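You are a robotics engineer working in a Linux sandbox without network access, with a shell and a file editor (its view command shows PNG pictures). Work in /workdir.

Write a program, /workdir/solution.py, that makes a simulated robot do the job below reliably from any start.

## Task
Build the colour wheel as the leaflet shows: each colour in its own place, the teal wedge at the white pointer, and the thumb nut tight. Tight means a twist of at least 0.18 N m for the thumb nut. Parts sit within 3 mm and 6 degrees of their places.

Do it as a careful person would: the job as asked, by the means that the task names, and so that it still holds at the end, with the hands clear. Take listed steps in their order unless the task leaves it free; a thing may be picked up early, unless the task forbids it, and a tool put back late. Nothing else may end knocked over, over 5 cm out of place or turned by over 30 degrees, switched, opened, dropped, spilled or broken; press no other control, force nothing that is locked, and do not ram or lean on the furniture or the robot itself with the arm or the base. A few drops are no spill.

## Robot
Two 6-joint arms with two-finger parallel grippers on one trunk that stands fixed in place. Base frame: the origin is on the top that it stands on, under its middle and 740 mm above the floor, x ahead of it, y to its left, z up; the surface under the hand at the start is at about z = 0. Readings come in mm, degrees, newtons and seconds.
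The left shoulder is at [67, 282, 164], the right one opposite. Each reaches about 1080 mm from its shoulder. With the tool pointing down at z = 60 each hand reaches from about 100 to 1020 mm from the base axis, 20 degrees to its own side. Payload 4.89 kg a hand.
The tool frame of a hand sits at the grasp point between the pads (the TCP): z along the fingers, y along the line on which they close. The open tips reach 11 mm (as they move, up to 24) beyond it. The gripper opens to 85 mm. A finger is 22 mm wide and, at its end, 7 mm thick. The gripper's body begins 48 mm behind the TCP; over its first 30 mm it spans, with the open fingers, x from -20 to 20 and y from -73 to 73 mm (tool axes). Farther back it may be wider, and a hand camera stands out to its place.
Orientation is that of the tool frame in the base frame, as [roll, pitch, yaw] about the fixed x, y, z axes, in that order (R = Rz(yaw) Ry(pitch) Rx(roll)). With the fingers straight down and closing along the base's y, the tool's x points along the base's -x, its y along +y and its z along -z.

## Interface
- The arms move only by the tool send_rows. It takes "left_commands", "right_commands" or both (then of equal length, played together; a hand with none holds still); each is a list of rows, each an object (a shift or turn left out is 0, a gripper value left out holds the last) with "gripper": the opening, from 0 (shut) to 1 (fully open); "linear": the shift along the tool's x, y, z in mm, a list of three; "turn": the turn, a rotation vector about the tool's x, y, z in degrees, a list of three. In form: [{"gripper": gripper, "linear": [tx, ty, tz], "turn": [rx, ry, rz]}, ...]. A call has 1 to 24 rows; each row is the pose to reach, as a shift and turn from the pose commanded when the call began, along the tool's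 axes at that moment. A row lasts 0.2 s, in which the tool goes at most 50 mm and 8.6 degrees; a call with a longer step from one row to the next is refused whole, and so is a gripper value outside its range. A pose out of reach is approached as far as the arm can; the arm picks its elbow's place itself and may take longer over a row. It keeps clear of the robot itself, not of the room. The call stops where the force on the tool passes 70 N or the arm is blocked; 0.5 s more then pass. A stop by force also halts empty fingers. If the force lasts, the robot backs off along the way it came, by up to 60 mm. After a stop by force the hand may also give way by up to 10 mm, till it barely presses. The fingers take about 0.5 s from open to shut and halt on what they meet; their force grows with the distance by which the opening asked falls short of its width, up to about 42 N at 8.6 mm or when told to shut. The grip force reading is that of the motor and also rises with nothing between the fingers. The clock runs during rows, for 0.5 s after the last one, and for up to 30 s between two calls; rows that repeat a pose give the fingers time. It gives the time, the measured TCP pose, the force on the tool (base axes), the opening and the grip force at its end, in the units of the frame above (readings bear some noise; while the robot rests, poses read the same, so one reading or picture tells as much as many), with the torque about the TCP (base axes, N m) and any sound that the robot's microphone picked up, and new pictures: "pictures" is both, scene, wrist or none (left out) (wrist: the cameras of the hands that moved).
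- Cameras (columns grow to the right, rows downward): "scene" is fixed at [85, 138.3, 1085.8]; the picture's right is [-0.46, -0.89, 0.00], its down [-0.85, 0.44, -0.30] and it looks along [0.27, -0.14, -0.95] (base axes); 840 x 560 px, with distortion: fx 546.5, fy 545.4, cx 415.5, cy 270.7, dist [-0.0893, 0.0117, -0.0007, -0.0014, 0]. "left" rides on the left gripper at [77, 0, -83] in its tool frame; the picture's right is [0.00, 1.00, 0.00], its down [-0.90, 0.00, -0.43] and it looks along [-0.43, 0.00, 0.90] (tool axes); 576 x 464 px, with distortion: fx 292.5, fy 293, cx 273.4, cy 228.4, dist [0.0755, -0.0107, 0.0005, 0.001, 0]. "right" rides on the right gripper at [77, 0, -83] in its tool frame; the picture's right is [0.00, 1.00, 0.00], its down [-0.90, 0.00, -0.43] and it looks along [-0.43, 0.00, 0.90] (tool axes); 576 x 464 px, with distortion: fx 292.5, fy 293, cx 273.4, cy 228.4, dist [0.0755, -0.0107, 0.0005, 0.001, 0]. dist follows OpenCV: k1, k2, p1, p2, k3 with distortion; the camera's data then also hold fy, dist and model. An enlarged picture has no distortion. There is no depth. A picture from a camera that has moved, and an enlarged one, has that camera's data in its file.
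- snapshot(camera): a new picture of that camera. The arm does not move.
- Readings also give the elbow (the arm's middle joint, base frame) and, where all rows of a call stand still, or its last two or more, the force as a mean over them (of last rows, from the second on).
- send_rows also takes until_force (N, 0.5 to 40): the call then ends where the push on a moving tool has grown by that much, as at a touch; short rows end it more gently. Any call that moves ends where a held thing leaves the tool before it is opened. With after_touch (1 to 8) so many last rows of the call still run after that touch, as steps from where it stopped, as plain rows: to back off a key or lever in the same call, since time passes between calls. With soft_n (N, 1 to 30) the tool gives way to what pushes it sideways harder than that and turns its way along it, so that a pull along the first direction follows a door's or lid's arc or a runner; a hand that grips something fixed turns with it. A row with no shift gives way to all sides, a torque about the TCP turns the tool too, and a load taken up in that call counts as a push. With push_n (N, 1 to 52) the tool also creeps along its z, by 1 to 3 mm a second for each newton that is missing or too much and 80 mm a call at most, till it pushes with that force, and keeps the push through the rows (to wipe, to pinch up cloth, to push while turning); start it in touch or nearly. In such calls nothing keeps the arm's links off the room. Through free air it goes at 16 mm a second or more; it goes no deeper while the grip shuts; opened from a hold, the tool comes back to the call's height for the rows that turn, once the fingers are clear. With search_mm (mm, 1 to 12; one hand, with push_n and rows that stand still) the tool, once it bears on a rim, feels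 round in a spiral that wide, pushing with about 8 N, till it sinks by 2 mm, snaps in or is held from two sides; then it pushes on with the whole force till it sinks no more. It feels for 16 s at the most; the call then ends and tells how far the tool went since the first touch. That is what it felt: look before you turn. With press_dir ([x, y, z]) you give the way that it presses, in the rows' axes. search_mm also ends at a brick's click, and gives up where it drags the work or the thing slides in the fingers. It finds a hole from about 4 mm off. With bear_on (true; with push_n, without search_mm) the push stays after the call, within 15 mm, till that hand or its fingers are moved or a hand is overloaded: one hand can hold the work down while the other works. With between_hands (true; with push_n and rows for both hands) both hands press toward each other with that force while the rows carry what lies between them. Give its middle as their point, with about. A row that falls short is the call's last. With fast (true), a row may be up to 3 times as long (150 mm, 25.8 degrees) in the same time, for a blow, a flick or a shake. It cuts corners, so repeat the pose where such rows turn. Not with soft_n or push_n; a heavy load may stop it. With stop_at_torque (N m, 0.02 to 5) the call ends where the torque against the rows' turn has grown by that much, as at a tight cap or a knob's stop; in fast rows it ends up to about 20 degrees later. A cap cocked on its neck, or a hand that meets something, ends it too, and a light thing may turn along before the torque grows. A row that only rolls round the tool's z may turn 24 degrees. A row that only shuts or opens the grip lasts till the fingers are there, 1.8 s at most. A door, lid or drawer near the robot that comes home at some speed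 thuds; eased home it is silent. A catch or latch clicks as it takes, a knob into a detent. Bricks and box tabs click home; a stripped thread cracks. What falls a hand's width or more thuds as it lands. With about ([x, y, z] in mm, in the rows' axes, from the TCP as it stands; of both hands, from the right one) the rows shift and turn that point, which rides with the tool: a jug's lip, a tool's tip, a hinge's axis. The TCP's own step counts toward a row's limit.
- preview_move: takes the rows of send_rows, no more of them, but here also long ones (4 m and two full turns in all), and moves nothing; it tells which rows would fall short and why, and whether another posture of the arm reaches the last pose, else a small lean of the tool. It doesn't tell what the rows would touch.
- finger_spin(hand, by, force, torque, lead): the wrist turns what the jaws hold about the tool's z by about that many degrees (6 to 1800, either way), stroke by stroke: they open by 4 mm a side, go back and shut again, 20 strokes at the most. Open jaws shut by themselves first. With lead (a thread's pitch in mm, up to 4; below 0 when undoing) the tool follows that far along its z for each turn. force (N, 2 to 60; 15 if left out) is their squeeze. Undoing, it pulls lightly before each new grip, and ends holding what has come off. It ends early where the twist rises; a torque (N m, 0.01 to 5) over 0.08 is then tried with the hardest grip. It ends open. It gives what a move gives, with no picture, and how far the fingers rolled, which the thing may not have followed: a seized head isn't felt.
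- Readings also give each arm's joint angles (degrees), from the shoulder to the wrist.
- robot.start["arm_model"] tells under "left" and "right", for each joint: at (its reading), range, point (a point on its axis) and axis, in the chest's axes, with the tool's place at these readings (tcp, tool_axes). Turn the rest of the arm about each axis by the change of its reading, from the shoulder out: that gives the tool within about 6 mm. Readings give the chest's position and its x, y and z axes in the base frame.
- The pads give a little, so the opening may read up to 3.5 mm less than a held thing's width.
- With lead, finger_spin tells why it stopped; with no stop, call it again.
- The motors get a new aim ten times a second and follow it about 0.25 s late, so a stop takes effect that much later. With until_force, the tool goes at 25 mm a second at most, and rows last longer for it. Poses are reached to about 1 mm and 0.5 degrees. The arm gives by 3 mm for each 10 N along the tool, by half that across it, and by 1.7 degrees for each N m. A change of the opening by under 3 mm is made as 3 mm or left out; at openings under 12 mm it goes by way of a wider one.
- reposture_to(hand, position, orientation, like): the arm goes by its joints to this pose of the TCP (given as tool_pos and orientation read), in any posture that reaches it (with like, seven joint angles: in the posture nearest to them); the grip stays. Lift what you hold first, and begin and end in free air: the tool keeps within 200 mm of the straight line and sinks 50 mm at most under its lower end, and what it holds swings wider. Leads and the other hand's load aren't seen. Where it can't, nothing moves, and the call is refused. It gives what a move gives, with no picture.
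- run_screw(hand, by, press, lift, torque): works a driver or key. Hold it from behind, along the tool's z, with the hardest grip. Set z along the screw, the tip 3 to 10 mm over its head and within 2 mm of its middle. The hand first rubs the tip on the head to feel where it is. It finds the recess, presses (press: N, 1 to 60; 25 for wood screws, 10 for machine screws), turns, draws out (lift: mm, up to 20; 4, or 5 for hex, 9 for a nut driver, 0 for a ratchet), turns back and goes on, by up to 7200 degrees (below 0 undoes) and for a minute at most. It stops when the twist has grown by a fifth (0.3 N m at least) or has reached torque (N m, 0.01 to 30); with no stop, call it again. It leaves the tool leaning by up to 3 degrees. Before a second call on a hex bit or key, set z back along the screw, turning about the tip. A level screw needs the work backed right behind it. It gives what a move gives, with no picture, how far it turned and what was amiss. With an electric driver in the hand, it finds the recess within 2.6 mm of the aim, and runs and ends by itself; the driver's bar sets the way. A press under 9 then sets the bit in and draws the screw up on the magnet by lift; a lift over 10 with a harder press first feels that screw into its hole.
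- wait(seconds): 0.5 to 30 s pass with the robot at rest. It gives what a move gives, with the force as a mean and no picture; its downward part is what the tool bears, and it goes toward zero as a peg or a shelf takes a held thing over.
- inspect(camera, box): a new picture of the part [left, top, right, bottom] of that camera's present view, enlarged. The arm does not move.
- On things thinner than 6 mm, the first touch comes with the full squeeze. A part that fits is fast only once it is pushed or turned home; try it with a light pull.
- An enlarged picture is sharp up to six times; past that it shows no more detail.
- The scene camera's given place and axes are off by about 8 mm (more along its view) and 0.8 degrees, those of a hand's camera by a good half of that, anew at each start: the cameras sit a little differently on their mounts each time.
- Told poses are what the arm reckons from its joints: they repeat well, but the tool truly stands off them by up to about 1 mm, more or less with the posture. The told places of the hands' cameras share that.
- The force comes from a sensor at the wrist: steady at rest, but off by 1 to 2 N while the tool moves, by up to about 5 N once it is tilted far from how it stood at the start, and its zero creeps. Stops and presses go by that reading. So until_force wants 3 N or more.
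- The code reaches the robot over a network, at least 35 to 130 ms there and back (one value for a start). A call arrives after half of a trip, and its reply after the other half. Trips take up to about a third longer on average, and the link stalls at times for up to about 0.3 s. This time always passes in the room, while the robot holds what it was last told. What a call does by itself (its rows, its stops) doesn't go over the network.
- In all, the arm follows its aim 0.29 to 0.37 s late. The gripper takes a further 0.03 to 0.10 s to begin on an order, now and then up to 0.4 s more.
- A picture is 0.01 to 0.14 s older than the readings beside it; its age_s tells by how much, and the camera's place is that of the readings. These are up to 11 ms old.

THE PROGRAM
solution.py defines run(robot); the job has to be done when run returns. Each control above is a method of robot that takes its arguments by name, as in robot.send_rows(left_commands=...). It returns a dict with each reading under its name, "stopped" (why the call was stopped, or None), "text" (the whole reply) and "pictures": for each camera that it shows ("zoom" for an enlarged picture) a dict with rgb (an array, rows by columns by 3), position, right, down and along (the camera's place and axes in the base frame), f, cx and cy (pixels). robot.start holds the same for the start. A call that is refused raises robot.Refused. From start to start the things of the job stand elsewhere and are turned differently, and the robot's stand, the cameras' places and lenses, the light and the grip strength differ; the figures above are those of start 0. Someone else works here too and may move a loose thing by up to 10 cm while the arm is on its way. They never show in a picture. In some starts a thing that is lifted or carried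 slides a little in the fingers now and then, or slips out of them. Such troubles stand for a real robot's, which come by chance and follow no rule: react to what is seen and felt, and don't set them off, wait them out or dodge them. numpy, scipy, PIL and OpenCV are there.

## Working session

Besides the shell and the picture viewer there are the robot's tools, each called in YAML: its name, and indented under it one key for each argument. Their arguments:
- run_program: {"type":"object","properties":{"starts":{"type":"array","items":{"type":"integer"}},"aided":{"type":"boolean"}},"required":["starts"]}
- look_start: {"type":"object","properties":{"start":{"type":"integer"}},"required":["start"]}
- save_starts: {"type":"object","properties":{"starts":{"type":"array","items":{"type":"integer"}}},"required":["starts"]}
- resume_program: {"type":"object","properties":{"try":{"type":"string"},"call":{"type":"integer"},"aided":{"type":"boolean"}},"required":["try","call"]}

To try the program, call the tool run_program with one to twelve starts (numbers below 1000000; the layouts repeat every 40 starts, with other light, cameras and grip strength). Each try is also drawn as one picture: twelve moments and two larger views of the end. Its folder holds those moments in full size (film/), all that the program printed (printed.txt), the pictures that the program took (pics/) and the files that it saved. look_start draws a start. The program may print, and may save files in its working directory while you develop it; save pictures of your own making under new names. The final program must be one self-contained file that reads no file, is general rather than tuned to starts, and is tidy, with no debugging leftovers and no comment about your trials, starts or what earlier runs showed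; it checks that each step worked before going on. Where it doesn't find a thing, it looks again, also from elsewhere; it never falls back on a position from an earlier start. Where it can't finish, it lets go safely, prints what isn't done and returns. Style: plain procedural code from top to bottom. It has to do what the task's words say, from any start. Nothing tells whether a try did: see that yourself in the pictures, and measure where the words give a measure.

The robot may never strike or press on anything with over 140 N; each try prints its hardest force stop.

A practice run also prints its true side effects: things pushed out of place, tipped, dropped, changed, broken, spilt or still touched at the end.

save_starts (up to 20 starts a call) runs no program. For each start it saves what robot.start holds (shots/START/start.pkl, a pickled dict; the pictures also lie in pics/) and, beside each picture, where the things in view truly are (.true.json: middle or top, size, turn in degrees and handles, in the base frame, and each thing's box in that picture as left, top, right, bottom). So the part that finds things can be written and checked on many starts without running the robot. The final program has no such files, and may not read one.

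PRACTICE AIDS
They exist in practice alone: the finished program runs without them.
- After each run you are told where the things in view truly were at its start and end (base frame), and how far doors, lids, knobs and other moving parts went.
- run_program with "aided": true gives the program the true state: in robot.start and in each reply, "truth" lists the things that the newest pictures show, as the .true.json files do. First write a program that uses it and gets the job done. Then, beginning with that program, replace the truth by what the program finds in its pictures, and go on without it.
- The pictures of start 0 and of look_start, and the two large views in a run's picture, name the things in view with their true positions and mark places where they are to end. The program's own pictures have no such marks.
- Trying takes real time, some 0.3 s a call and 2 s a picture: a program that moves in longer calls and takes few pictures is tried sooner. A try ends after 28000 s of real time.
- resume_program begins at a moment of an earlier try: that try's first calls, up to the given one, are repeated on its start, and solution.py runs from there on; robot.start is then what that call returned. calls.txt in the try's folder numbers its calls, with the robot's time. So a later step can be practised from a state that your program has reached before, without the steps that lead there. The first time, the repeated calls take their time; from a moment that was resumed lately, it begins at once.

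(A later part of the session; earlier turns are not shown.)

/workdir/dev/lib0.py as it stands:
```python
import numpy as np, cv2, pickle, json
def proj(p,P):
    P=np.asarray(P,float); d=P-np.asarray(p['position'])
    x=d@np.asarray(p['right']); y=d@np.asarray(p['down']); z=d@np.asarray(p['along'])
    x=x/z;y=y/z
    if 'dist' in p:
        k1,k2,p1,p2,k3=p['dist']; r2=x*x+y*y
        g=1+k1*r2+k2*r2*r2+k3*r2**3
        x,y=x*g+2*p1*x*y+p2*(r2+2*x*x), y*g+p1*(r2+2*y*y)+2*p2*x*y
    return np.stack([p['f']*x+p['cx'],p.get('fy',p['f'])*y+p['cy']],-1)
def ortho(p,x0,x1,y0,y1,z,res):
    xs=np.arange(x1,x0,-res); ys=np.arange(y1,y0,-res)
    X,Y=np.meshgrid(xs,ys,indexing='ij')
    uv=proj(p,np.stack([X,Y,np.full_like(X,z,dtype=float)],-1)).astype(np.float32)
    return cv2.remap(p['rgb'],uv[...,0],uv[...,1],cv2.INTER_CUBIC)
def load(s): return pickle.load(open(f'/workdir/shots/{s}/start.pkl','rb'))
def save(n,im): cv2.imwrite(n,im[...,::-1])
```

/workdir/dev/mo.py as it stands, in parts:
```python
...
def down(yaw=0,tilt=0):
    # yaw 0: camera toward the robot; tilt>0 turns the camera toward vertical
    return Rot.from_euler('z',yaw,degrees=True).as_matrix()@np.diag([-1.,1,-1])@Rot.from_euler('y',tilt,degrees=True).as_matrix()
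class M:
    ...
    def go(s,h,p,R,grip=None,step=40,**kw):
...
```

run_program:
  starts: [0]

```text
start 0: the program ran to its end; ended at 44 s after 30 calls; force stops 0; side effects: none; picture: runs/005_start0/film.png
truly, at the start (base frame, mm): teal wedge middle [167.0, -248.0, 16.0], turned -100.0 degrees; navy wedge middle [226.0, 247.0, 28.0], turned 128.0 degrees; plum wedge middle [358.0, -244.0, 28.0], turned -110.0 degrees; pink wedge middle [362.0, 230.0, 28.0], turned 90.0 degrees; red wedge middle [185.0, -154.0, 21.0], turned -174.0 degrees; coral wedge middle [458.0, 230.0, 28.0], turned -90.0 degrees; mustard wedge middle [358.0, -151.0, 28.0], turned -65.0 degrees; cream wedge middle [212.0, 347.0, 28.0], turned 95.0 degrees; brown wedge middle [462.0, -150.0, 28.0], turned 90.0 degrees; sage wedge middle [358.0, 325.0, 28.0], turned -80.0 degrees; white sample disc middle [316.0, 480.0, 18.0], turned 171.0 degrees; grey sample disc middle [194.0, 438.0, 18.0], turned -33.0 degrees; black sample disc middle [445.0, 420.0, 23.0], turned -90.0 degrees; gold sample disc middle [460.0, 325.0, 23.0], turned -90.0 degrees; hub plate middle [465.0, -260.0, 21.0], turned -90.0 degrees; steel washer middle [330.0, -345.0, 22.0], turned -90.0 degrees
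truly, at the end (base frame, mm): teal wedge middle [167.0, -248.0, 16.0], turned -100.0 degrees; navy wedge middle [226.0, 247.0, 28.0], turned 128.0 degrees; plum wedge middle [358.0, -244.0, 28.0], turned -110.0 degrees; pink wedge middle [362.0, 230.0, 28.0], turned 90.0 degrees; red wedge middle [185.0, -154.0, 21.0], turned -174.0 degrees; coral wedge middle [458.0, 230.0, 28.0], turned -90.0 degrees; mustard wedge middle [358.0, -151.0, 28.0], turned -65.0 degrees; cream wedge middle [212.0, 347.0, 28.0], turned 95.0 degrees; brown wedge middle [462.0, -150.0, 28.0], turned 90.0 degrees; sage wedge middle [358.0, 325.0, 28.0], turned -80.0 degrees; white sample disc middle [316.0, 480.0, 18.0], turned 171.0 degrees; grey sample disc middle [194.0, 438.0, 18.0], turned -33.0 degrees; black sample disc middle [445.0, 420.0, 23.0], turned -90.0 degrees; gold sample disc middle [460.0, 325.0, 23.0], turned -90.0 degrees; hub plate middle [465.0, -260.0, 21.0], turned -90.0 degrees; steel washer middle [330.0, -345.0, 22.0], turned -90.0 degrees
08.2, 90.0, 122.7] t 14.8
16.43117356300354
17.444481134414673
right to [400  40 200] err [-0.4  0.1 -0.1] [ 0.26 -0.1   0.09] None [34.5, 19.7, 0.0, 86.4, 87.7, 77.5, 32.4] t 18.0
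20.685359001159668
21.36068367958069
right to [340  40 150] err [-0.1 -0.4  0.1] [ 0.1 -0.2 -0. ] None [53.0, 9.3, 0.0, 118.6, 143.5, 109.5, 50.2] t 20.1
23.80094027519226
24.795533180236816
t: 20.1
left_tool_pos: [400.0, 450.2, 319.9]
left_orientation: [180.0, 0.0, -180.0]
left_force: [0.2, -0.5, 0.2]
left_wrist_torque: [0.05, 0.01, 0.02]
left_grip_width: 85.1
left_gripper_force: 0.1
left_joint angles: [-28.2, -24.7, 0.0, 113.0, 88.2, 90.0, -28.2]
left_elbow: [-93.0, 330.0, 550.0]
right_tool_pos: [339.9, 39.6, 150.1]
right_orientation: [179.9, 24.8, 180.0]
right_force: [-0.1, -0.5, 0.1]
right_wrist_torque: [0.05, 0.02, 0.04]
right_grip_width: 85.1
right_gripper_force: 0.1
right_joint angles: [53.0, 9.3, 0.0, 118.6, 143.5, 109.5, 50.2]
right_elbow: [96.0, -360.9, 583.1]
right joints allow a turn about the tool's z of: [120.0, -220.0]
chest position: [-0.0, -0.2, 164.3]
chest axes: [[1.0, 0.0, 0.0], [0.0, 1.0, 0.0], [0.0, 0.0, 1.0]]
right to [ 358 -151  120] err [-0.1  0.4  1.1] [-0.   0.4  0. ] None [22.7, -6.0, 0.0, 130.9, 125.3, 90.2, 22.7] t 22.2
right to [ 358 -151  120] err [-0.3  0.1 -0.9] [-0.  -0.2  0.1] None [22.7, -5.6, 0.0, 130.8, 125.1, 90.1, -67.3] t 25.6
right to [ 465 -260  120] err [ 0.1 -0.6 -0.2] [ 0.1 -0.2 -0.2] None [3.5, -0.7, 0.0, 126.0, 125.1, 89.9, 3.7] t 29.0
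right to [ 465 -260  120] err [ 0.2 -0.4 -0.4] [ 0.1 -0.2 -0.1] None [3.7, -0.6, 0.0, 126.0, 125.3, 90.2, -86.3] t 32.3
right to [ 330 -345  100] err [ 0.1  0.  -0.4] [0.3 0.3 0.3] None [-13.3, -26.8, 0.0, 147.8, 121.3, 89.7, -13.6] t 35.7
right to [ 330 -345  100] err [ 0.   0.2 -0.1] [ 0.1 -0.1 -0.2] None [-12.9, -26.4, 0.0, 147.5, 121.0, 90.1, -102.7] t 39.1
right to [ 250 -375  100] err [6.7 2.6 0. ] [-0.1   0.01  7.9 ] None [-27.7, -50.9, 0.0, 154.2, 103.3, 90.1, -35.6] t 42.4
right to [ 250 -375  100] err [5.2 2.  0.2] [-9.00e-02 -6.00e-02 -6.43e+01] None [-28.1, -51.6, 0.0, 154.3, 102.8, 90.1, -53.8] t 44.0
{'stopped': None, 'text': "right hand would fall short: row 1, 2, 3 (row 1: the arm would meet the robot's body; short by 100.0 mm and 0.0 degrees; no clear posture reaches the last pose from here)", 'right hand would fall short': "row 1, 2, 3 (row 1: the arm would meet the robot's body; short by 100.0 mm and 0.0 degrees; no clear posture reaches the last pose from here)", 'pictures': {}}
```

```bash
cd /workdir; head -12 runs/005_start0/printed.txt; ls runs/005_start0/pics | grep png | tr '\n' ' '; cat > dev/mont.py <<'E'
import sys,cv2,numpy as np
# mont.py out cols width files...
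out,cols,w=sys.argv[1],int(sys.argv[2]),int(sys.argv[3])
ims=[]
for f in sys.argv[4:]:
    im=cv2.imread(f); im=cv2.resize(im,(w,int(im.shape[0]*w/im.shape[1])),interpolation=cv2.INTER_AREA)
    cv2.putText(im,f.split('/')[-1][:-4],(4,16),0,.5,(0,0,255),1); ims.append(im)
h=max(i.shape[0] for i in ims)
ims=[np.pad(i,((0,h-i.shape[0]),(0,0),(0,0))) for i in ims]
while len(ims)%cols: ims.append(ims[0]*0)
cv2.imwrite(out,np.vstack([np.hstack(ims[i:i+cols]) for i in range(0,len(ims),cols)]))
E
python3 - <<'E'
import glob,json,cv2
for f in sorted(glob.glob('runs/005_start0/pics/*.png'))[3:]:
    j=json.load(open(f[:-3]+'json')); print(f[-13:],cv2.imread(f).shape,j['f'],j['cx'],j['cy'],j['age_s'])
E
```

```text
/workdir/runs/005_start0 2 ['Refused', 'start']
left to [400 450 320] err [-0.2  0.1 -0.2] [-0.2  0.1 -0. ] None [-28.4, -24.8, 0.0, 113.1, 88.3, 89.8, -28.4] t 1.8
right to [ 430 -200  300] err [-0.4 -0.3 -0.1] [-0.   0.2 -0. ] None [12.6, -11.1, 0.0, 106.9, 95.9, 90.0, 12.6] t 3.8
right to [360  40 220] err [-0.4 -0.2  0.7] [-0.2 -0.  -0. ] None [42.8, 8.1, 0.0, 100.0, 108.0, 90.1, 42.8] t 6.0
6.233470678329468
7.223742246627808
right to [360  40 220] err [ 0.1  0.4 -0.2] [ 0.1 -0.   0.1] None [42.7, 8.2, 0.0, 100.0, 108.2, 89.9, -47.4] t 9.4
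10.704238414764404
11.411317586898804
right to [360  40 220] err [ 0.8 -0.1 -0.1] [-0. -0. -0.] None [42.7, 8.2, 0.0, 100.0, 108.2, 90.0, 122.7] t 14.8
16.43117356300354
17.444481134414673
000_left.png 000_right.png 000_scene.png 003_right.png 005_zoom.png 006_right.png 007_zoom.png 008_right.png 010_zoom.png 011_right.png 012_zoom.png 013_right.png 015_zoom.png 016_zoom.png 018_zoom.png 021_zoom.png 023_zoom.png 026_zoom.png 028_zoom.png 031_zoom.png 033_zoom.png 035_zoom.png 003_right.png (464, 576, 3) 292.5 273.4 228.4 0.026
/005_zoom.png (461, 576, 3) 528.2 277.1 296.9 0.042
006_right.png (464, 576, 3) 292.5 273.4 228.4 0.019
/007_zoom.png (461, 576, 3) 528.2 277.1 296.9 0.026
008_right.png (464, 576, 3) 292.5 273.4 228.4 0.04
/010_zoom.png (461, 576, 3) 528.2 277.1 296.9 0.047
011_right.png (464, 576, 3) 292.5 273.4 228.4 0.044
/012_zoom.png (461, 576, 3) 528.2 277.1 296.9 0.027
013_right.png (464, 576, 3) 292.5 273.4 228.4 0.018
/015_zoom.png (461, 576, 3) 528.2 277.1 296.9 0.034
/016_zoom.png (461, 576, 3) 302.7 280.3 227.2 0.031
/018_zoom.png (461, 576, 3) 799.1 283.9 239.4 0.018
/021_zoom.png (461, 576, 3) 799.1 283.9 239.4 0.035
/023_zoom.png (461, 576, 3) 799.1 283.9 239.4 0.042
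/026_zoom.png (461, 576, 3) 799.1 283.9 239.4 0.035
/028_zoom.png (461, 576, 3) 799.1 283.9 239.4 0.039
/031_zoom.png (461, 576, 3) 799.1 283.9 239.4 0.022
/033_zoom.png (461, 576, 3) 799.1 283.9 239.4 0.029
/035_zoom.png (461, 576, 3) 799.1 283.9 239.4 0.041
```

```bash
cd /workdir/runs/005_start0/pics; python3 ../../../dev/mont.py ../../../dev/a.png 3 576 003_right.png 005_zoom.png 012_zoom.png 015_zoom.png 018_zoom.png 021_zoom.png 023_zoom.png 028_zoom.png 033_zoom.png
```

```text
(no output)
```

View /workdir/dev/a.png

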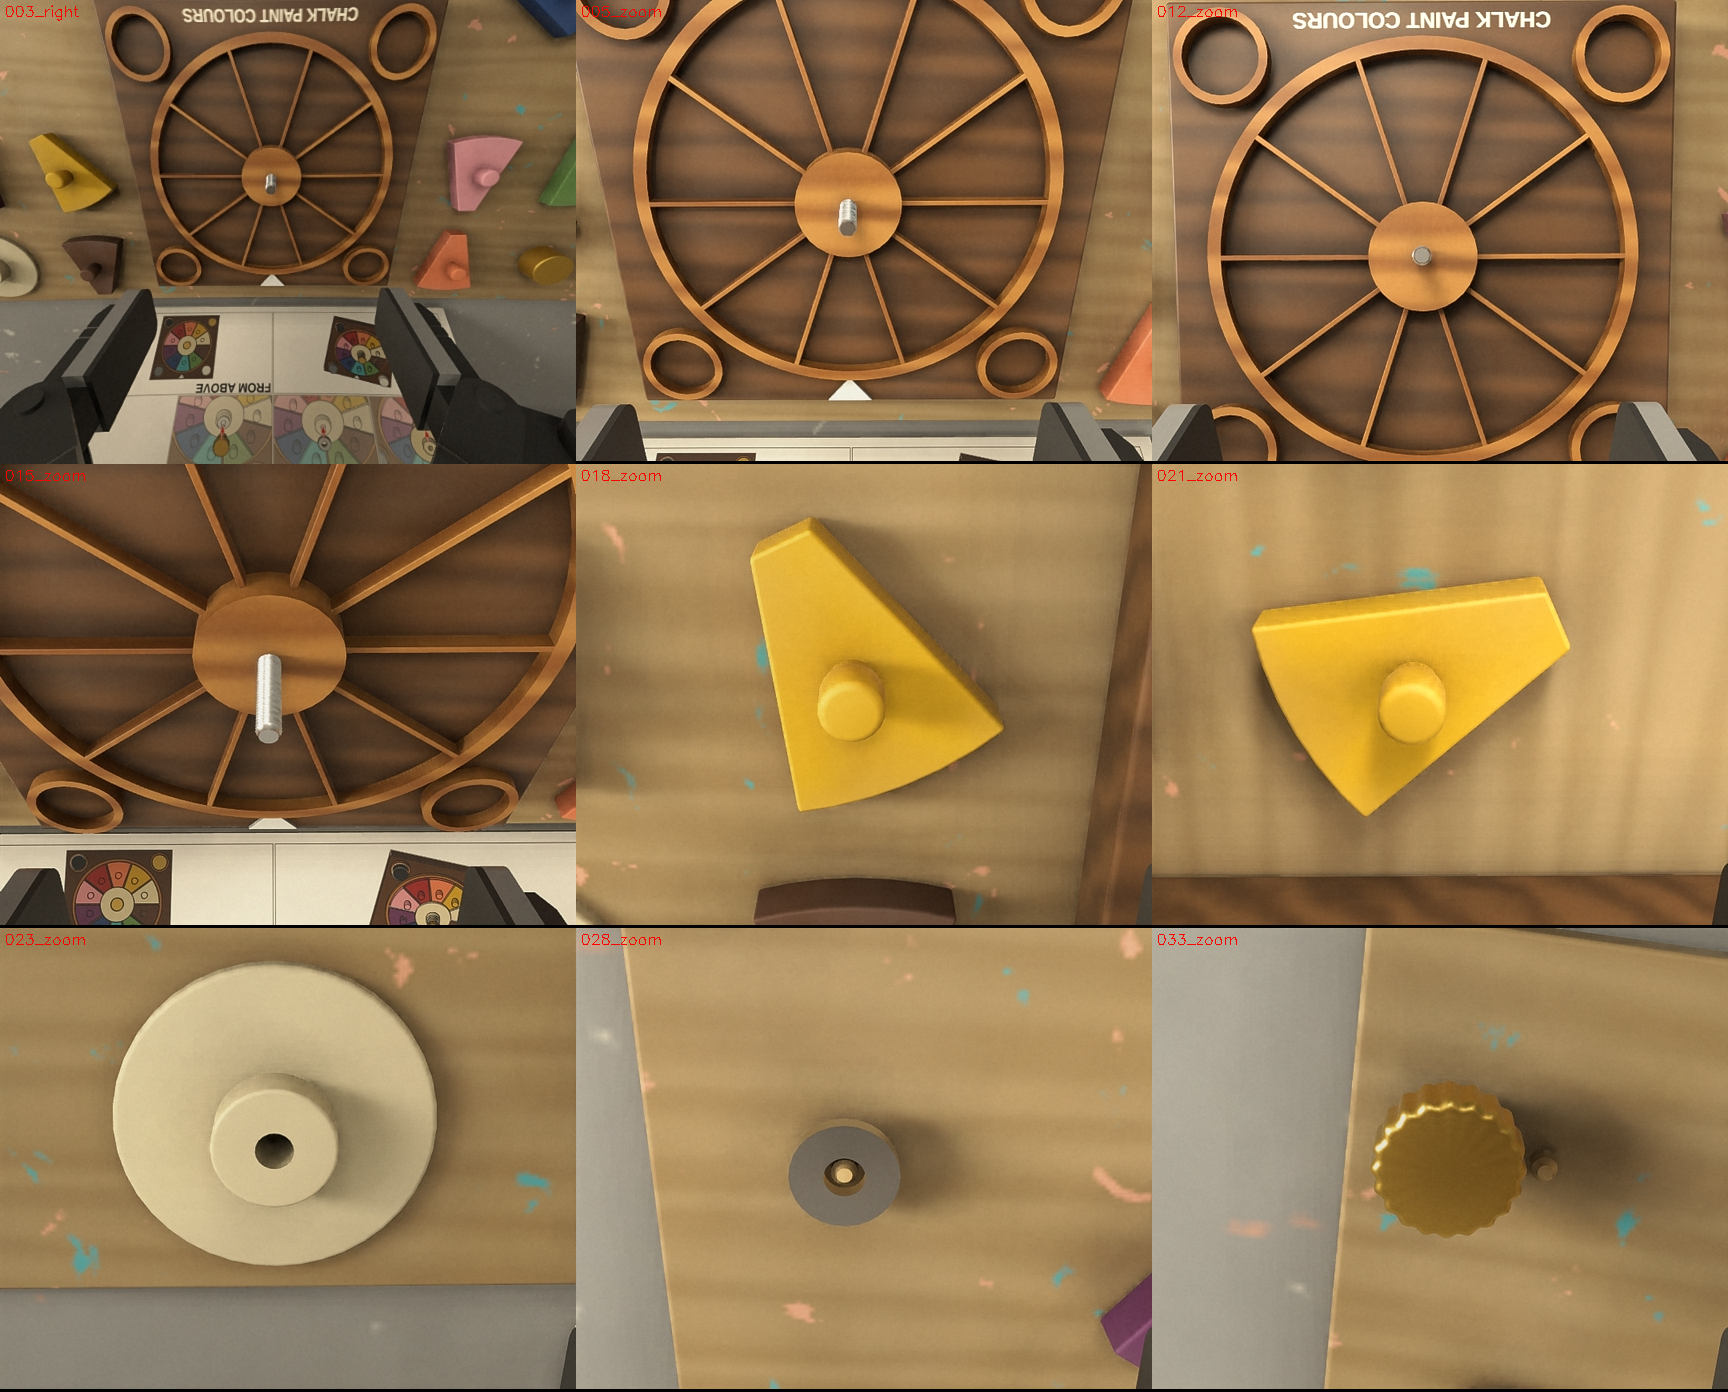

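```bash
cd /workdir/shots; cp 3/pics/000_scene.png /tmp/s3.png; cp 29/pics/000_scene.png /tmp/s29.png; cp 13/pics/000_scene.png /tmp/s13.png; cp 31/pics/000_scene.png /tmp/s31.png; python3 ../dev/mont.py ../dev/a.png 2 800 /tmp/s3.png /tmp/s29.png /tmp/s13.png /tmp/s31.png; cd ../dev; python3 -c "
from lib0 import *
import json
for s in range(40):
    st=load(s)
    print(s,st['left_joint angles'],st['right_joint angles'], st['pictures']['left']['f'],st['pictures']['left']['rgb'].shape) if s in (1,10,13,18,24,27,35) else 0
sz=set()
for s in range(40):
  for t in json.load(open(f'/workdir/shots/{s}/pics/000_scene.true.json'))['things']: sz.add((t['name'].split()[-1],tuple(t['size'])))
print(sz)
print(sorted(set(load(s)['pictures']['left']['f'] for s in range(40))))
print(np.array([load(s)['arm_model']['left']['point'][0]+load(s)['arm_model']['right']['point'][0] for s in range(40)]).std(0))
"
```

```text
1 [7.0, -2.2, 0.0, 99.6, 97.4, 90.0, 7.1] [7.4, 4.5, 0.0, 98.5, 103.1, 90.0, 7.3] 292.5 (464, 576, 3)
10 [-72.7, 7.3, 0.0, 86.0, 93.3, 90.1, -72.8] [39.9, 6.2, 0.0, 83.1, 89.4, 90.0, 39.9] 292.5 (464, 576, 3)
13 [-88.5, 2.1, 0.0, 93.6, 95.7, 90.0, -88.5] [43.0, 10.3, 0.0, 85.2, 95.5, 90.0, 43.0] 292.5 (464, 576, 3)
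18 [-72.3, 6.0, 0.0, 85.1, 91.1, 90.0, -72.3] [39.1, 19.5, 0.0, 70.4, 89.9, 90.0, 39.1] 292.5 (464, 576, 3)
24 [8.8, -0.7, 0.0, 95.4, 94.7, 90.0, 8.8] [-10.9, 11.2, 0.0, 85.1, 96.3, 90.0, -10.9] 292.5 (464, 576, 3)
27 [-67.9, -11.5, 0.0, 106.2, 94.8, 90.1, -67.9] [23.9, 15.3, 0.0, 75.7, 91.2, 90.0, 23.9] 292.5 (464, 576, 3)
35 [-73.2, -9.4, 0.0, 106.9, 97.5, 89.9, -73.1] [33.7, 13.8, 0.0, 86.3, 100.1, 90.0, 33.6] 292.5 (464, 576, 3)
{('nut', (30.0, 30.0, 27.0)), ('disc', (36.0, 36.0, 22.0)), ('wedge', (57.0, 69.0, 31.0)), ('leaflet', (420.0, 193.0, 265.0)), ('plate', (80.0, 80.0, 18.0)), ('washer', (24.0, 24.0, 4.0))}
[292.5]
[0. 0. 0. 0. 0. 0.]
```

View /workdir/dev/a.png

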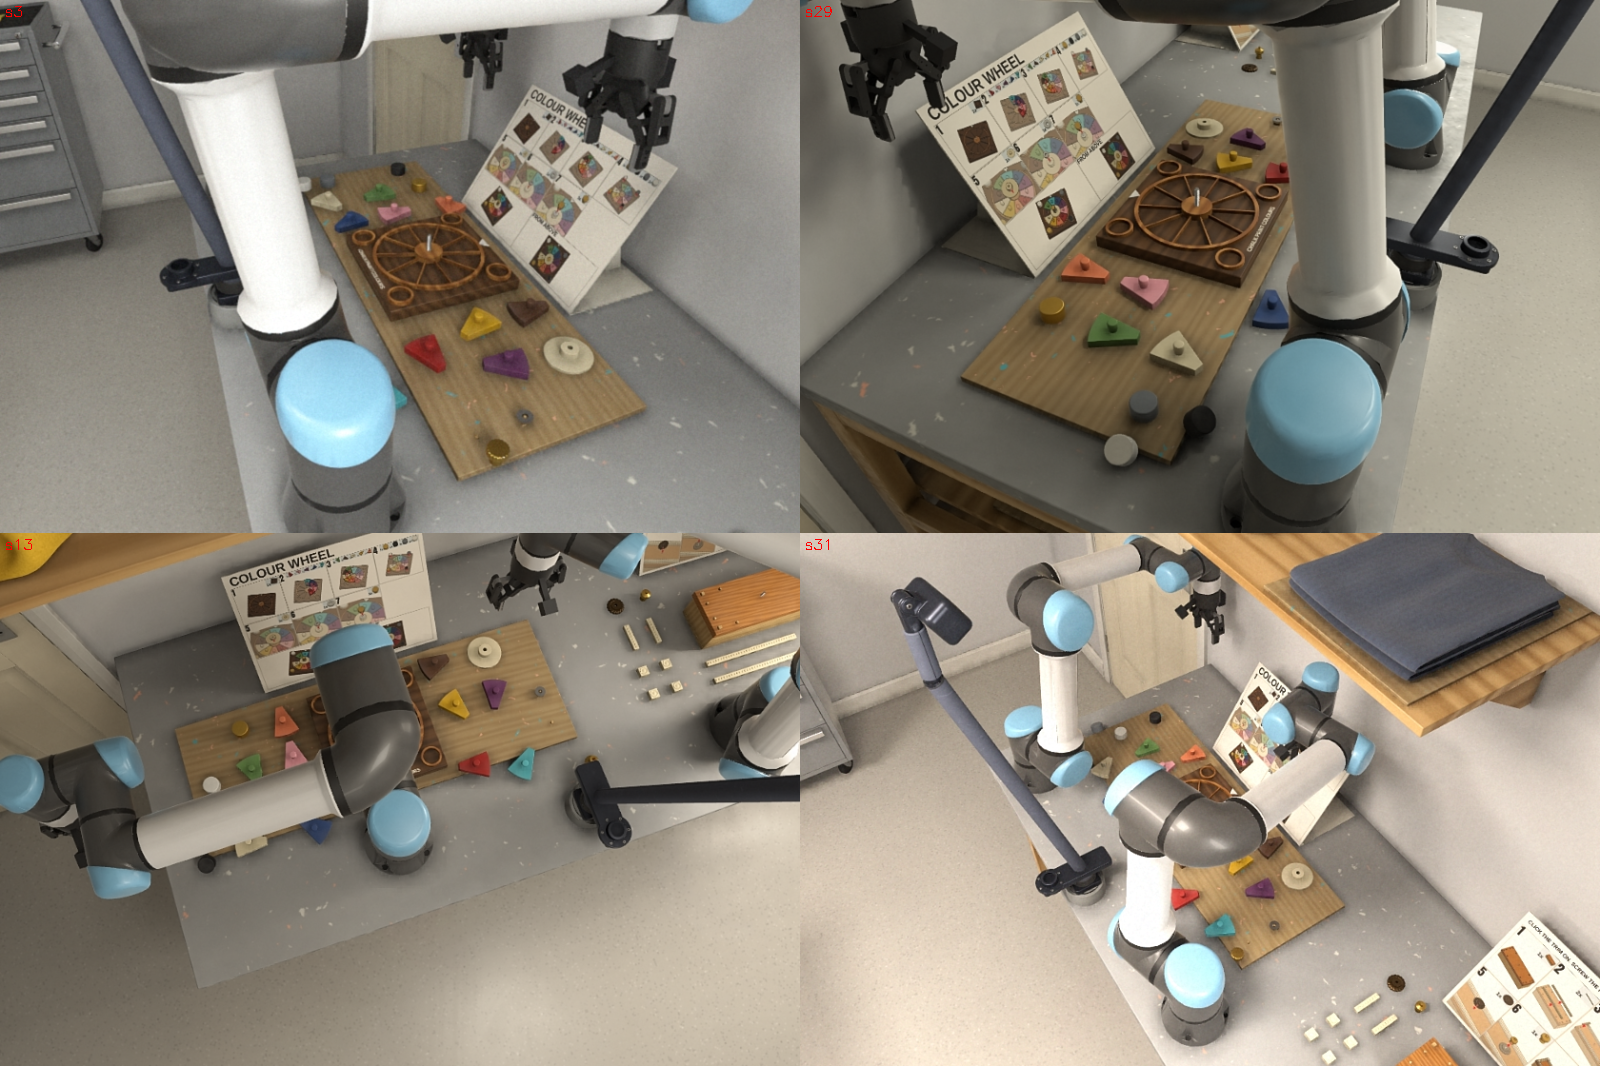

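```bash
cd /workdir; cat >> dev/mo.py <<'E'
import pickle
CAM=np.array([77.,0,-83]); CA=np.array([[0,-0.9026,-0.4305],[1,0,0],[0,-0.4305,0.9026]])
def lookpose(target,dist,az,el):
    # camera at azimuth az (deg, seen from target), el degrees off vertical, tool behind it
    R=down(az-180,25.5-el)
    along=R@CA[:,2]
    c=np.array(target,float)-dist*along
    return c-R@CAM,R
SH=[]
def shot(m,h,half=None,tag='',c=(273,228)):
    box=[0,0,576,464] if half is None else [c[0]-half,int(c[1]-half*.805),c[0]+half,int(c[1]+half*.805)]
    r=m.robot.inspect(camera=h,box=box); p=r['pictures']['zoom']; p['hand']=h; p['tag']=tag
    p['r']={k:v for k,v in m.r.items() if k not in('pictures','text')}
    SH.append(p); pickle.dump(SH,open('shots.pkl','wb'))
def settle(m,h): m.r=m.robot.wait(seconds=0.5)
E
cat > solution.py <<'E'
import sys,os,time
sys.path.insert(0,'/workdir/dev')
from mo import *
def run(robot):
    m=M(robot); t=time.time(); print(t)
    T={x['name']:x for x in robot.start['truth']}
    m.go('left',[400,450,320],down(0))
    m.go('right',[430,-350,320],down(0))
    def view(h,target,dist,az,el,half,tag):
        m.go(h,*lookpose(target,dist,az,el)); settle(m,h); shot(m,h,half,tag)
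    if abs(robot.start['left_tool_pos'][0]-523.8)<1:
      for h,s in (('right',-1),('left',1)):
        for dist,az,el,half in [(330,180,10,190),(260,180,45,190),(300,120,25,190),(260,90,45,190),(330,240,15,190),(260,270,45,190),(200,200,30,None)]:
            view(h,[360,40,40],dist,az,el,half,'base')
        if h=='right':
            for n,P in [('wedge',[358,-151,28]),('hub',[465,-260,21]),('washer',[330,-345,22])]:
                for az,el in [(180,5),(200,50),(110,45)]:
                    view(h,P,190,az,el,{'washer':50}.get(n,85),n)
        else:
            for n,P in [('disc',[460,325,23]),('wedge2',[362,230,28])]:
                for az,el in [(180,5),(200,50),(260,45)]:
                    view(h,P,190,az,el,70,n)
        m.go(h,[400,s*400,320],down(0))
      # left camera looks at the right gripper
      m.go('right',[380,-60,150],down(0))
      m.go('left',*lookpose([380,-60,210],330,90,75)); settle(m,'left'); shot(m,'left',200,'grip_side')
      m.go('right',[380,-60,150],down(90))
      for g in (1,.6,.3,0.1,0):
          m.go('right',[380,-60,150],down(90),grip=g); settle(m,'right'); shot(m,'left',200,'grip_front'); shot(m,'right',None,'fingers')
      m.go('right',[380,-60,150],down(-90),grip=1); settle(m,'right'); shot(m,'left',200,'grip_back')
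      m.go('right',[400,-400,320],down(0))
      m.go('left',*lookpose([700,100,500],550,150,110)); settle(m,'left'); shot(m,'left',None,'shelf')
    elif 'thumb nut' in T:
      m.go('right',[600,-450,300],down(0))
      m.go('left',[400,0,250],down(-45))
      for az,el,d in [(90,25,260),(60,45,240),(80,55,220)]:
          view('left',[148,-342,14],d,az,el,45,'nutup')
    else:
      m.go('left',[600,450,300],down(0))
      m.go('right',[400,0,250],down(45))
      for az,el,d in [(-90,25,260),(-50,45,240),(-80,55,220)]:
          view('right',[180,429,18],d,az,el,55,'discside')
    print(time.time())
E
```

```text
(no output)
```

run_program:
  starts: [0,2,7]
  aided: true

```text
start 0: the program ran to its end; ended at 158 s after 123 calls; force stops 0; side effects: none; picture: runs/006_start0/film.png
truly, at the start (base frame, mm): teal wedge middle [167.0, -248.0, 16.0], turned -100.0 degrees; navy wedge middle [226.0, 247.0, 28.0], turned 128.0 degrees; plum wedge middle [358.0, -244.0, 28.0], turned -110.0 degrees; pink wedge middle [362.0, 230.0, 28.0], turned 90.0 degrees; red wedge middle [185.0, -154.0, 21.0], turned -174.0 degrees; coral wedge middle [458.0, 230.0, 28.0], turned -90.0 degrees; mustard wedge middle [358.0, -151.0, 28.0], turned -65.0 degrees; cream wedge middle [212.0, 347.0, 28.0], turned 95.0 degrees; brown wedge middle [462.0, -150.0, 28.0], turned 90.0 degrees; sage wedge middle [358.0, 325.0, 28.0], turned -80.0 degrees; white sample disc middle [316.0, 480.0, 18.0], turned 171.0 degrees; grey sample disc middle [194.0, 438.0, 18.0], turned -33.0 degrees; black sample disc middle [445.0, 420.0, 23.0], turned -90.0 degrees; gold sample disc middle [460.0, 325.0, 23.0], turned -90.0 degrees; hub plate middle [465.0,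 -260.0, 21.0], turned -90.0 degrees; steel washer middle [330.0, -345.0, 22.0], turned -90.0 degrees
truly, at the end (base frame, mm): teal wedge middle [167.0, -248.0, 16.0], turned -100.0 degrees; navy wedge middle [226.0, 247.0, 28.0], turned 128.0 degrees; plum wedge middle [358.0, -244.0, 28.0], turned -110.0 degrees; pink wedge middle [362.0, 230.0, 28.0], turned 90.0 degrees; red wedge middle [185.0, -154.0, 21.0], turned -174.0 degrees; coral wedge middle [458.0, 230.0, 28.0], turned -90.0 degrees; mustard wedge middle [358.0, -151.0, 28.0], turned -65.0 degrees; brown wedge middle [462.0, -150.0, 28.0], turned 90.0 degrees; sage wedge middle [358.0, 325.0, 28.0], turned -80.0 degrees; black sample disc middle [445.0, 420.0, 23.0], turned -90.0 degrees; gold sample disc middle [460.0, 325.0, 23.0], turned -90.0 degrees; hub plate middle [465.0, -260.0, 21.0], turned -90.0 degrees; steel washer middle [330.0, -345.0, 22.0], turned -90.0 degrees; thumb nut middle [248.0, -368.0, 26.0], turned 96.0 degrees; short moulding middle [395.0, -610.0, 6.0], turned -90.0 degrees; colour wheel base middle [355.0, 40.0, 48.0], turned -90.0 degrees
103.4, 79.5, 93.3] t 85.5
left to [360.  -43.6 171.3] err [-0.7  -0.24 -0.62] [0.1 0.3 0. ] None [48.8, 19.9, 0.0, 90.8, 95.5, 102.8, 140.6] t 88.8
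left to [344.3  34.3 136.5] err [ 0.51 -0.28 -0.11] [-0.4  0.2 -0. ] None [39.3, 3.5, 0.0, 119.8, 126.1, 93.8, 59.2] t 92.7
left to [486.5 325.  107.6] err [ 1.   -0.1   0.43] [-0.03 -0.2  -0.19] None [-4.4, 11.0, 0.0, 111.7, 102.0, 91.6, -4.3] t 96.7
left to [421.4 311.  101.5] err [ 0.48 -0.16 -0.04] [0.48 0.1  0.18] None [2.4, -9.5, 0.0, 149.5, 162.7, 99.5, 20.7] t 100.2
left to [454.1 291.5 104.8] err [-0.39  0.34  0.08] [-0.2  -0.2  -0.28] None [10.6, 1.8, 0.0, 129.0, 130.8, 109.3, 90.2] t 104.0
left to [388.5 230.  112.6] err [ 0.2  -0.4   0.63] [ 0.02 -0.2   0.47] None [7.6, 1.9, 0.0, 121.2, 102.6, 87.3, 7.6] t 108.3
left to [323.4 216.  106.5] err [-0.02 -0.86 -0.44] [-0.32  0.2  -0.27] None [27.4, -15.4, 0.0, 150.6, 152.7, 107.7, 44.3] t 111.8
left to [356.1 196.5 109.8] err [ 0.11  0.94 -0.12] [ 0.23 -0.    0.09] None [28.0, -2.4, 0.0, 130.0, 121.1, 108.4, 109.2] t 115.5
left to [400 400 320] err [-1.1  0.6 -0.2] [-0.3  0.2  0.1] None [-20.3, -25.2, 0.0, 113.3, 88.2, 89.6, -20.2] t 119.8
right to [380 -60 150] err [0.3 0.1 0. ] [-0.2 -0.  -0.4] None [32.3, 3.3, 0.0, 116.7, 119.9, 90.2, 32.7] t 122.6
left to [380.  145.6 300.1] err [-0.8   0.06 -1.06] [-0.08  0.1  -0.06] None [-8.1, -25.0, 0.0, 126.2, 91.8, 41.1, -102.5] t 126.0
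right to [380 -60 150] err [ 0.   0.3 -0.1] [0.1 0.1 0.2] None [32.2, 3.2, 0.0, 116.9, 120.1, 89.9, -58.0] t 130.5
right to [380 -60 150] err [ 0.1  0.3 -0.2] [0.1 0.1 0.1] None [32.2, 3.2, 0.0, 116.9, 120.1, 89.9, -57.9] t 131.5
right to [380 -60 150] err [ 0.2  0.3 -0.2] [0.1 0.1 0.1] None [32.2, 3.2, 0.0, 116.9, 120.1, 89.9, -57.9] t 134.1
right to [380 -60 150] err [-0.3 -0.7 -0.2] [-0.1 -0.4 -0.3] None [32.4, 3.2, 0.0, 116.9, 119.9, 90.4, -57.3] t 136.6
right to [380 -60 150] err [ 0.1  0.1 -0.4] [-0.3  0.1  0.2] None [32.3, 3.1, 0.0, 117.1, 120.5, 90.1, -57.9] t 139.8
right to [380 -60 150] err [0.4 0.2 0.6] [ 0.2  0.  -0.2] None [32.1, 3.2, 0.0, 116.7, 119.7, 89.9, -57.7] t 142.9
right to [380 -60 150] err [ 0.2 -0.3  0.4] [ 0.1 -0.   0.1] None [32.2, 3.1, 0.0, 117.0, 120.1, 90.0, 122.1] t 149.9
right to [ 400 -400  320] err [-0.2 -0.1 -1.2] [ 0.  -0.3 -0.1] None [-19.7, -24.7, 0.0, 113.1, 88.1, 90.1, -19.7] t 154.4
left to [330.3 313.4 380.6] err [ 21.45 -69.62 -33.39] [-23.34 -13.31  -9.82] None [-61.7, -58.1, 0.0, 130.7, 23.5, 31.5, -148.4] t 156.4
1798081496.1137064

start 2: the program ran to its end; ended at 17 s after 13 calls; force stops 0; side effects: none; picture: runs/006_start2/film.png
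truly, at the start (base frame, mm): teal wedge middle [183.0, -261.0, 16.0], turned 16.0 degrees; navy wedge middle [258.0, 229.0, 28.0], turned -65.0 degrees; plum wedge middle [358.0, -244.0, 28.0], turned -110.0 degrees; pink wedge middle [362.0, 230.0, 28.0], turned 90.0 degrees; red wedge middle [258.0, -150.0, 28.0], turned -80.0 degrees; coral wedge middle [458.0, 230.0, 28.0], turned -90.0 degrees; mustard wedge middle [358.0, -151.0, 28.0], turned -65.0 degrees; cream wedge middle [233.0, 343.0, 28.0], turned 81.0 degrees; brown wedge middle [462.0, -150.0, 28.0], turned 90.0 degrees; sage wedge middle [358.0, 325.0, 28.0], turned -80.0 degrees; white sample disc middle [355.0, 420.0, 23.0], turned -90.0 degrees; black sample disc middle [445.0, 420.0, 23.0], turned -90.0 degrees; gold sample disc middle [460.0, 325.0, 23.0], turned -90.0 degrees; hub plate middle [465.0, -260.0, 21.0], turned -90.0 degrees; steel washer middle [330.0, -345.0, 22.0], turned -90.0 degrees; thumb nut middle [148.0, -342.0, 14.0], turned 74.0 degrees
truly, at the end (base frame, mm): teal wedge middle [183.0, -261.0, 16.0], turned 16.0 degrees; plum wedge middle [358.0, -244.0, 28.0], turned -110.0 degrees; pink wedge middle [362.0, 230.0, 28.0], turned 90.0 degrees; red wedge middle [258.0, -150.0, 28.0], turned -80.0 degrees; coral wedge middle [458.0, 230.0, 28.0], turned -90.0 degrees; mustard wedge middle [358.0, -151.0, 28.0], turned -65.0 degrees; cream wedge middle [233.0, 343.0, 28.0], turned 81.0 degrees; brown wedge middle [462.0, -150.0, 28.0], turned 90.0 degrees; sage wedge middle [358.0, 325.0, 28.0], turned -80.0 degrees; white sample disc middle [355.0, 420.0, 23.0], turned -90.0 degrees; grey sample disc middle [268.0, 479.0, 19.0], turned -135.0 degrees; black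 sample disc middle [445.0, 420.0, 23.0], turned -90.0 degrees; gold sample disc middle [460.0, 325.0, 23.0], turned -90.0 degrees; hub plate middle [465.0, -260.0, 21.0], turned -90.0 degrees; colour wheel base middle [355.0, 40.0, 48.0], turned -90.0 degrees; colour work board middle [360.0, 40.0, 12.0], turned -90.0 degrees
1798081343.080922
left to [400 450 320] err [-0.3 -0.4 -0.3] [-0.1  0.2 -0. ] None [-28.3, -24.9, 0.0, 113.2, 88.4, 89.8, -28.3] t 2.1
right to [ 430 -350  320] err [-0.5  0.2 -0.4] [ 0.3 -0.   0.1] None [-10.3, -19.3, 0.0, 109.8, 90.4, 89.7, -10.4] t 4.3
right to [ 600 -450  300] err [ 0.4 -1.2  0.5] [-0.1 -0.2  0.1] None [-17.5, 4.8, 0.0, 91.7, 96.4, 90.2, -17.6] t 6.0
left to [400   0 250] err [ 0.  -0.  -0.1] [ 0.3 -0.2 -0. ] None [36.8, 5.9, 0.0, 98.0, 103.8, 90.3, -8.2] t 9.1
left to [ 148.  -308.4  166. ] err [ 86.9  105.99  30.62] [-0.12  0.1  15.5 ] None [62.4, 22.2, 0.0, 85.4, 107.2, 90.1, -12.1] t 11.4
left to [ 182.7 -281.9  131.2] err [51.79 78.98 65.43] [  7.43 -18.27  44.69] None [62.3, 22.0, 0.0, 85.7, 107.8, 89.7, -12.6] t 13.5
left to [ 160.6 -270.8  105.9] err [74.04 67.67 90.63] [  6.19 -28.86  24.61] None [62.3, 22.0, 0.0, 85.7, 107.8, 89.7, -12.6] t 15.6
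1798081358.8170664

start 7: the program ran to its end; ended at 17 s after 13 calls; force stops 0; side effects: none; picture: runs/006_start7/film.png
truly, at the start (base frame, mm): teal wedge middle [232.0, -287.0, 28.0], turned -179.0 degrees; navy wedge middle [170.0, 229.0, 20.0], turned -47.0 degrees; plum wedge middle [358.0, -244.0, 28.0], turned -110.0 degrees; pink wedge middle [362.0, 230.0, 28.0], turned 90.0 degrees; red wedge middle [258.0, -150.0, 28.0], turned -80.0 degrees; coral wedge middle [458.0, 230.0, 28.0], turned -90.0 degrees; mustard wedge middle [358.0, -151.0, 28.0], turned -65.0 degrees; cream wedge middle [187.0, 337.0, 21.0], turned -21.0 degrees; brown wedge middle [478.0, -147.0, 28.0], turned 12.0 degrees; sage wedge middle [358.0, 325.0, 28.0], turned -80.0 degrees; white sample disc middle [316.0, 483.0, 17.0], turned 117.0 degrees; grey sample disc middle [180.0, 429.0, 18.0], turned 94.0 degrees; black sample disc middle [445.0, 420.0, 23.0], turned -90.0 degrees; gold sample disc middle [460.0, 325.0, 23.0], turned -90.0 degrees; hub plate middle [465.0, -260.0, 21.0], turned -90.0 degrees; steel washer middle [330.0, -345.0, 22.0], turned -90.0 degrees
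truly, at the end (base frame, mm): teal wedge middle [232.0, -287.0, 28.0], turned -179.0 degrees; navy wedge middle [170.0, 229.0, 20.0], turned -47.0 degrees; pink wedge middle [362.0, 230.0, 28.0], turned 90.0 degrees; red wedge middle [258.0, -150.0, 28.0], turned -80.0 degrees; coral wedge middle [458.0, 230.0, 28.0], turned -90.0 degrees; cream wedge middle [187.0, 337.0, 21.0], turned -21.0 degrees; brown wedge middle [478.0, -147.0, 28.0], turned 12.0 degrees; sage wedge middle [358.0, 325.0, 28.0], turned -80.0 degrees; white sample disc middle [316.0, 483.0, 17.0], turned 117.0 degrees; grey sample disc middle [180.0, 429.0, 18.0], turned 94.0 degrees; black sample disc middle [445.0, 420.0, 23.0], turned -90.0 degrees; gold sample disc middle [460.0, 325.0, 23.0], turned -90.0 degrees; hub plate middle [465.0, -260.0, 21.0], turned -90.0 degrees; colour wheel base middle [355.0, 40.0, 48.0], turned -90.0 degrees; colour work board middle [360.0, 40.0, 12.0], turned -90.0 degrees; colour leaflet middle [631.0, 40.0, 133.0], turned -90.0 degrees
1798081342.184198
left to [400 450 320] err [-0.1 -0.3  0.2] [ 0.   0.1 -0. ] None [-28.2, -24.8, 0.0, 113.1, 88.3, 89.9, -28.2] t 1.8
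right to [ 430 -350  320] err [ 0.   0.3 -0.1] [0.1 0.2 0. ] None [-10.2, -19.4, 0.0, 109.9, 90.6, 89.8, -10.1] t 4.0
left to [600 450 300] err [0.3 0.6 0. ] [ 0.2 -0.1 -0. ] None [-17.5, 4.7, 0.0, 91.9, 96.7, 90.2, -17.5] t 6.0
right to [400   0 250] err [-0.9 -0.1 -0.1] [ 0.  -0.1  0. ] None [36.7, 5.8, 0.0, 98.1, 103.8, 90.0, -8.3] t 8.6
right to [180.  395.4 170. ] err [  76.4  -135.69   28.02] [ -0.1    0.27 -15.5 ] None [63.0, 30.3, 0.0, 73.1, 103.2, 90.2, -11.5] t 11.2
right to [224.6 375.8 135.2] err [  31.98 -116.33   63.03] [ -9.53 -18.23 -54.94] None [63.0, 30.2, 0.0, 73.2, 103.2, 90.2, -11.5] t 13.4
right to [192.6 357.8 109.9] err [ 64.14 -98.27  88.33] [ -6.71 -29.25 -24.9 ] None [63.0, 30.2, 0.0, 73.2, 103.2, 90.2, -11.5] t 15.6
1798081356.5717826
```

```bash
cd /workdir; for d in runs/00[678]*; do echo $d; head -1 $d/printed.txt; tail -1 $d/printed.txt; done; cut -c1-150 runs/006*/printed.txt | awk '{print}' | grep -E "err \[ *-?[0-9]{2,}|stop|block"
```

```text
runs/006_start0
1798081342.446061
1798081496.1137064
runs/006_start2
1798081343.080922
1798081358.8170664
runs/006_start7
1798081342.184198
1798081356.5717826
right to [ 291.4 -359.   100.5] err [12.78  2.94  1.26] [-0.21 -8.86 -3.95] None [-32.9, -55.3, 0.0, 158.2, 112.4, 77.6, -48.0] t 60.8
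right to [ 318.4 -313.   103.8] err [-14.25 -43.11  -2.02] [26.67 -3.63 81.51] None [-32.8, -55.8, 0.0, 158.4, 112.6, 77.6, -47.4] t 63.1
left to [330.3 313.4 380.6] err [ 21.45 -69.62 -33.39] [-23.34 -13.31  -9.82] None [-61.7, -58.1, 0.0, 130.7, 23.5, 31.5, -148.4] t 156.4
left to [ 148.  -308.4  166. ] err [ 86.9  105.99  30.62] [-0.12  0.1  15.5 ] None [62.4, 22.2, 0.0, 85.4, 107.2, 90.1, -12.1] t 11.4
left to [ 182.7 -281.9  131.2] err [51.79 78.98 65.43] [  7.43 -18.27  44.69] None [62.3, 22.0, 0.0, 85.7, 107.8, 89.7, -12.6] t 13.5
left to [ 160.6 -270.8  105.9] err [74.04 67.67 90.63] [  6.19 -28.86  24.61] None [62.3, 22.0, 0.0, 85.7, 107.8, 89.7, -12.6] t 15.6
right to [180.  395.4 170. ] err [  76.4  -135.69   28.02] [ -0.1    0.27 -15.5 ] None [63.0, 30.3, 0.0, 73.1, 103.2, 90.2, -11.5] t 11.2
right to [224.6 375.8 135.2] err [  31.98 -116.33   63.03] [ -9.53 -18.23 -54.94] None [63.0, 30.2, 0.0, 73.2, 103.2, 90.2, -11.5] t 13.4
right to [192.6 357.8 109.9] err [ 64.14 -98.27  88.33] [ -6.71 -29.25 -24.9 ] None [63.0, 30.2, 0.0, 73.2, 103.2, 90.2, -11.5] t 15.6
```

```bash
cd /workdir/dev; python3 -c "
import pickle,cv2,numpy as np
S=pickle.load(open('../runs/006_start0/shots.pkl','rb'))
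for i,p in enumerate(S): cv2.imwrite(f'/tmp/{i}{p[\"tag\"]}.png',p['rgb'][...,::-1])
print([(i,p['tag']) for i,p in enumerate(S)])
"; python3 mont.py a.png 4 420 /tmp/8wedge.png /tmp/11hub.png /tmp/14washer.png /tmp/24disc.png /tmp/29grip_side.png /tmp/30grip_front.png /tmp/36grip_front.png /tmp/40grip_back.png /tmp/35fingers.png /tmp/39fingers.png /tmp/41shelf.png /tmp/3base.png
```

```text
[(0, 'base'), (1, 'base'), (2, 'base'), (3, 'base'), (4, 'base'), (5, 'base'), (6, 'base'), (7, 'wedge'), (8, 'wedge'), (9, 'wedge'), (10, 'hub'), (11, 'hub'), (12, 'hub'), (13, 'washer'), (14, 'washer'), (15, 'washer'), (16, 'base'), (17, 'base'), (18, 'base'), (19, 'base'), (20, 'base'), (21, 'base'), (22, 'base'), (23, 'disc'), (24, 'disc'), (25, 'disc'), (26, 'wedge2'), (27, 'wedge2'), (28, 'wedge2'), (29, 'grip_side'), (30, 'grip_front'), (31, 'fingers'), (32, 'grip_front'), (33, 'fingers'), (34, 'grip_front'), (35, 'fingers'), (36, 'grip_front'), (37, 'fingers'), (38, 'grip_front'), (39, 'fingers'), (40, 'grip_back'), (41, 'shelf')]
```

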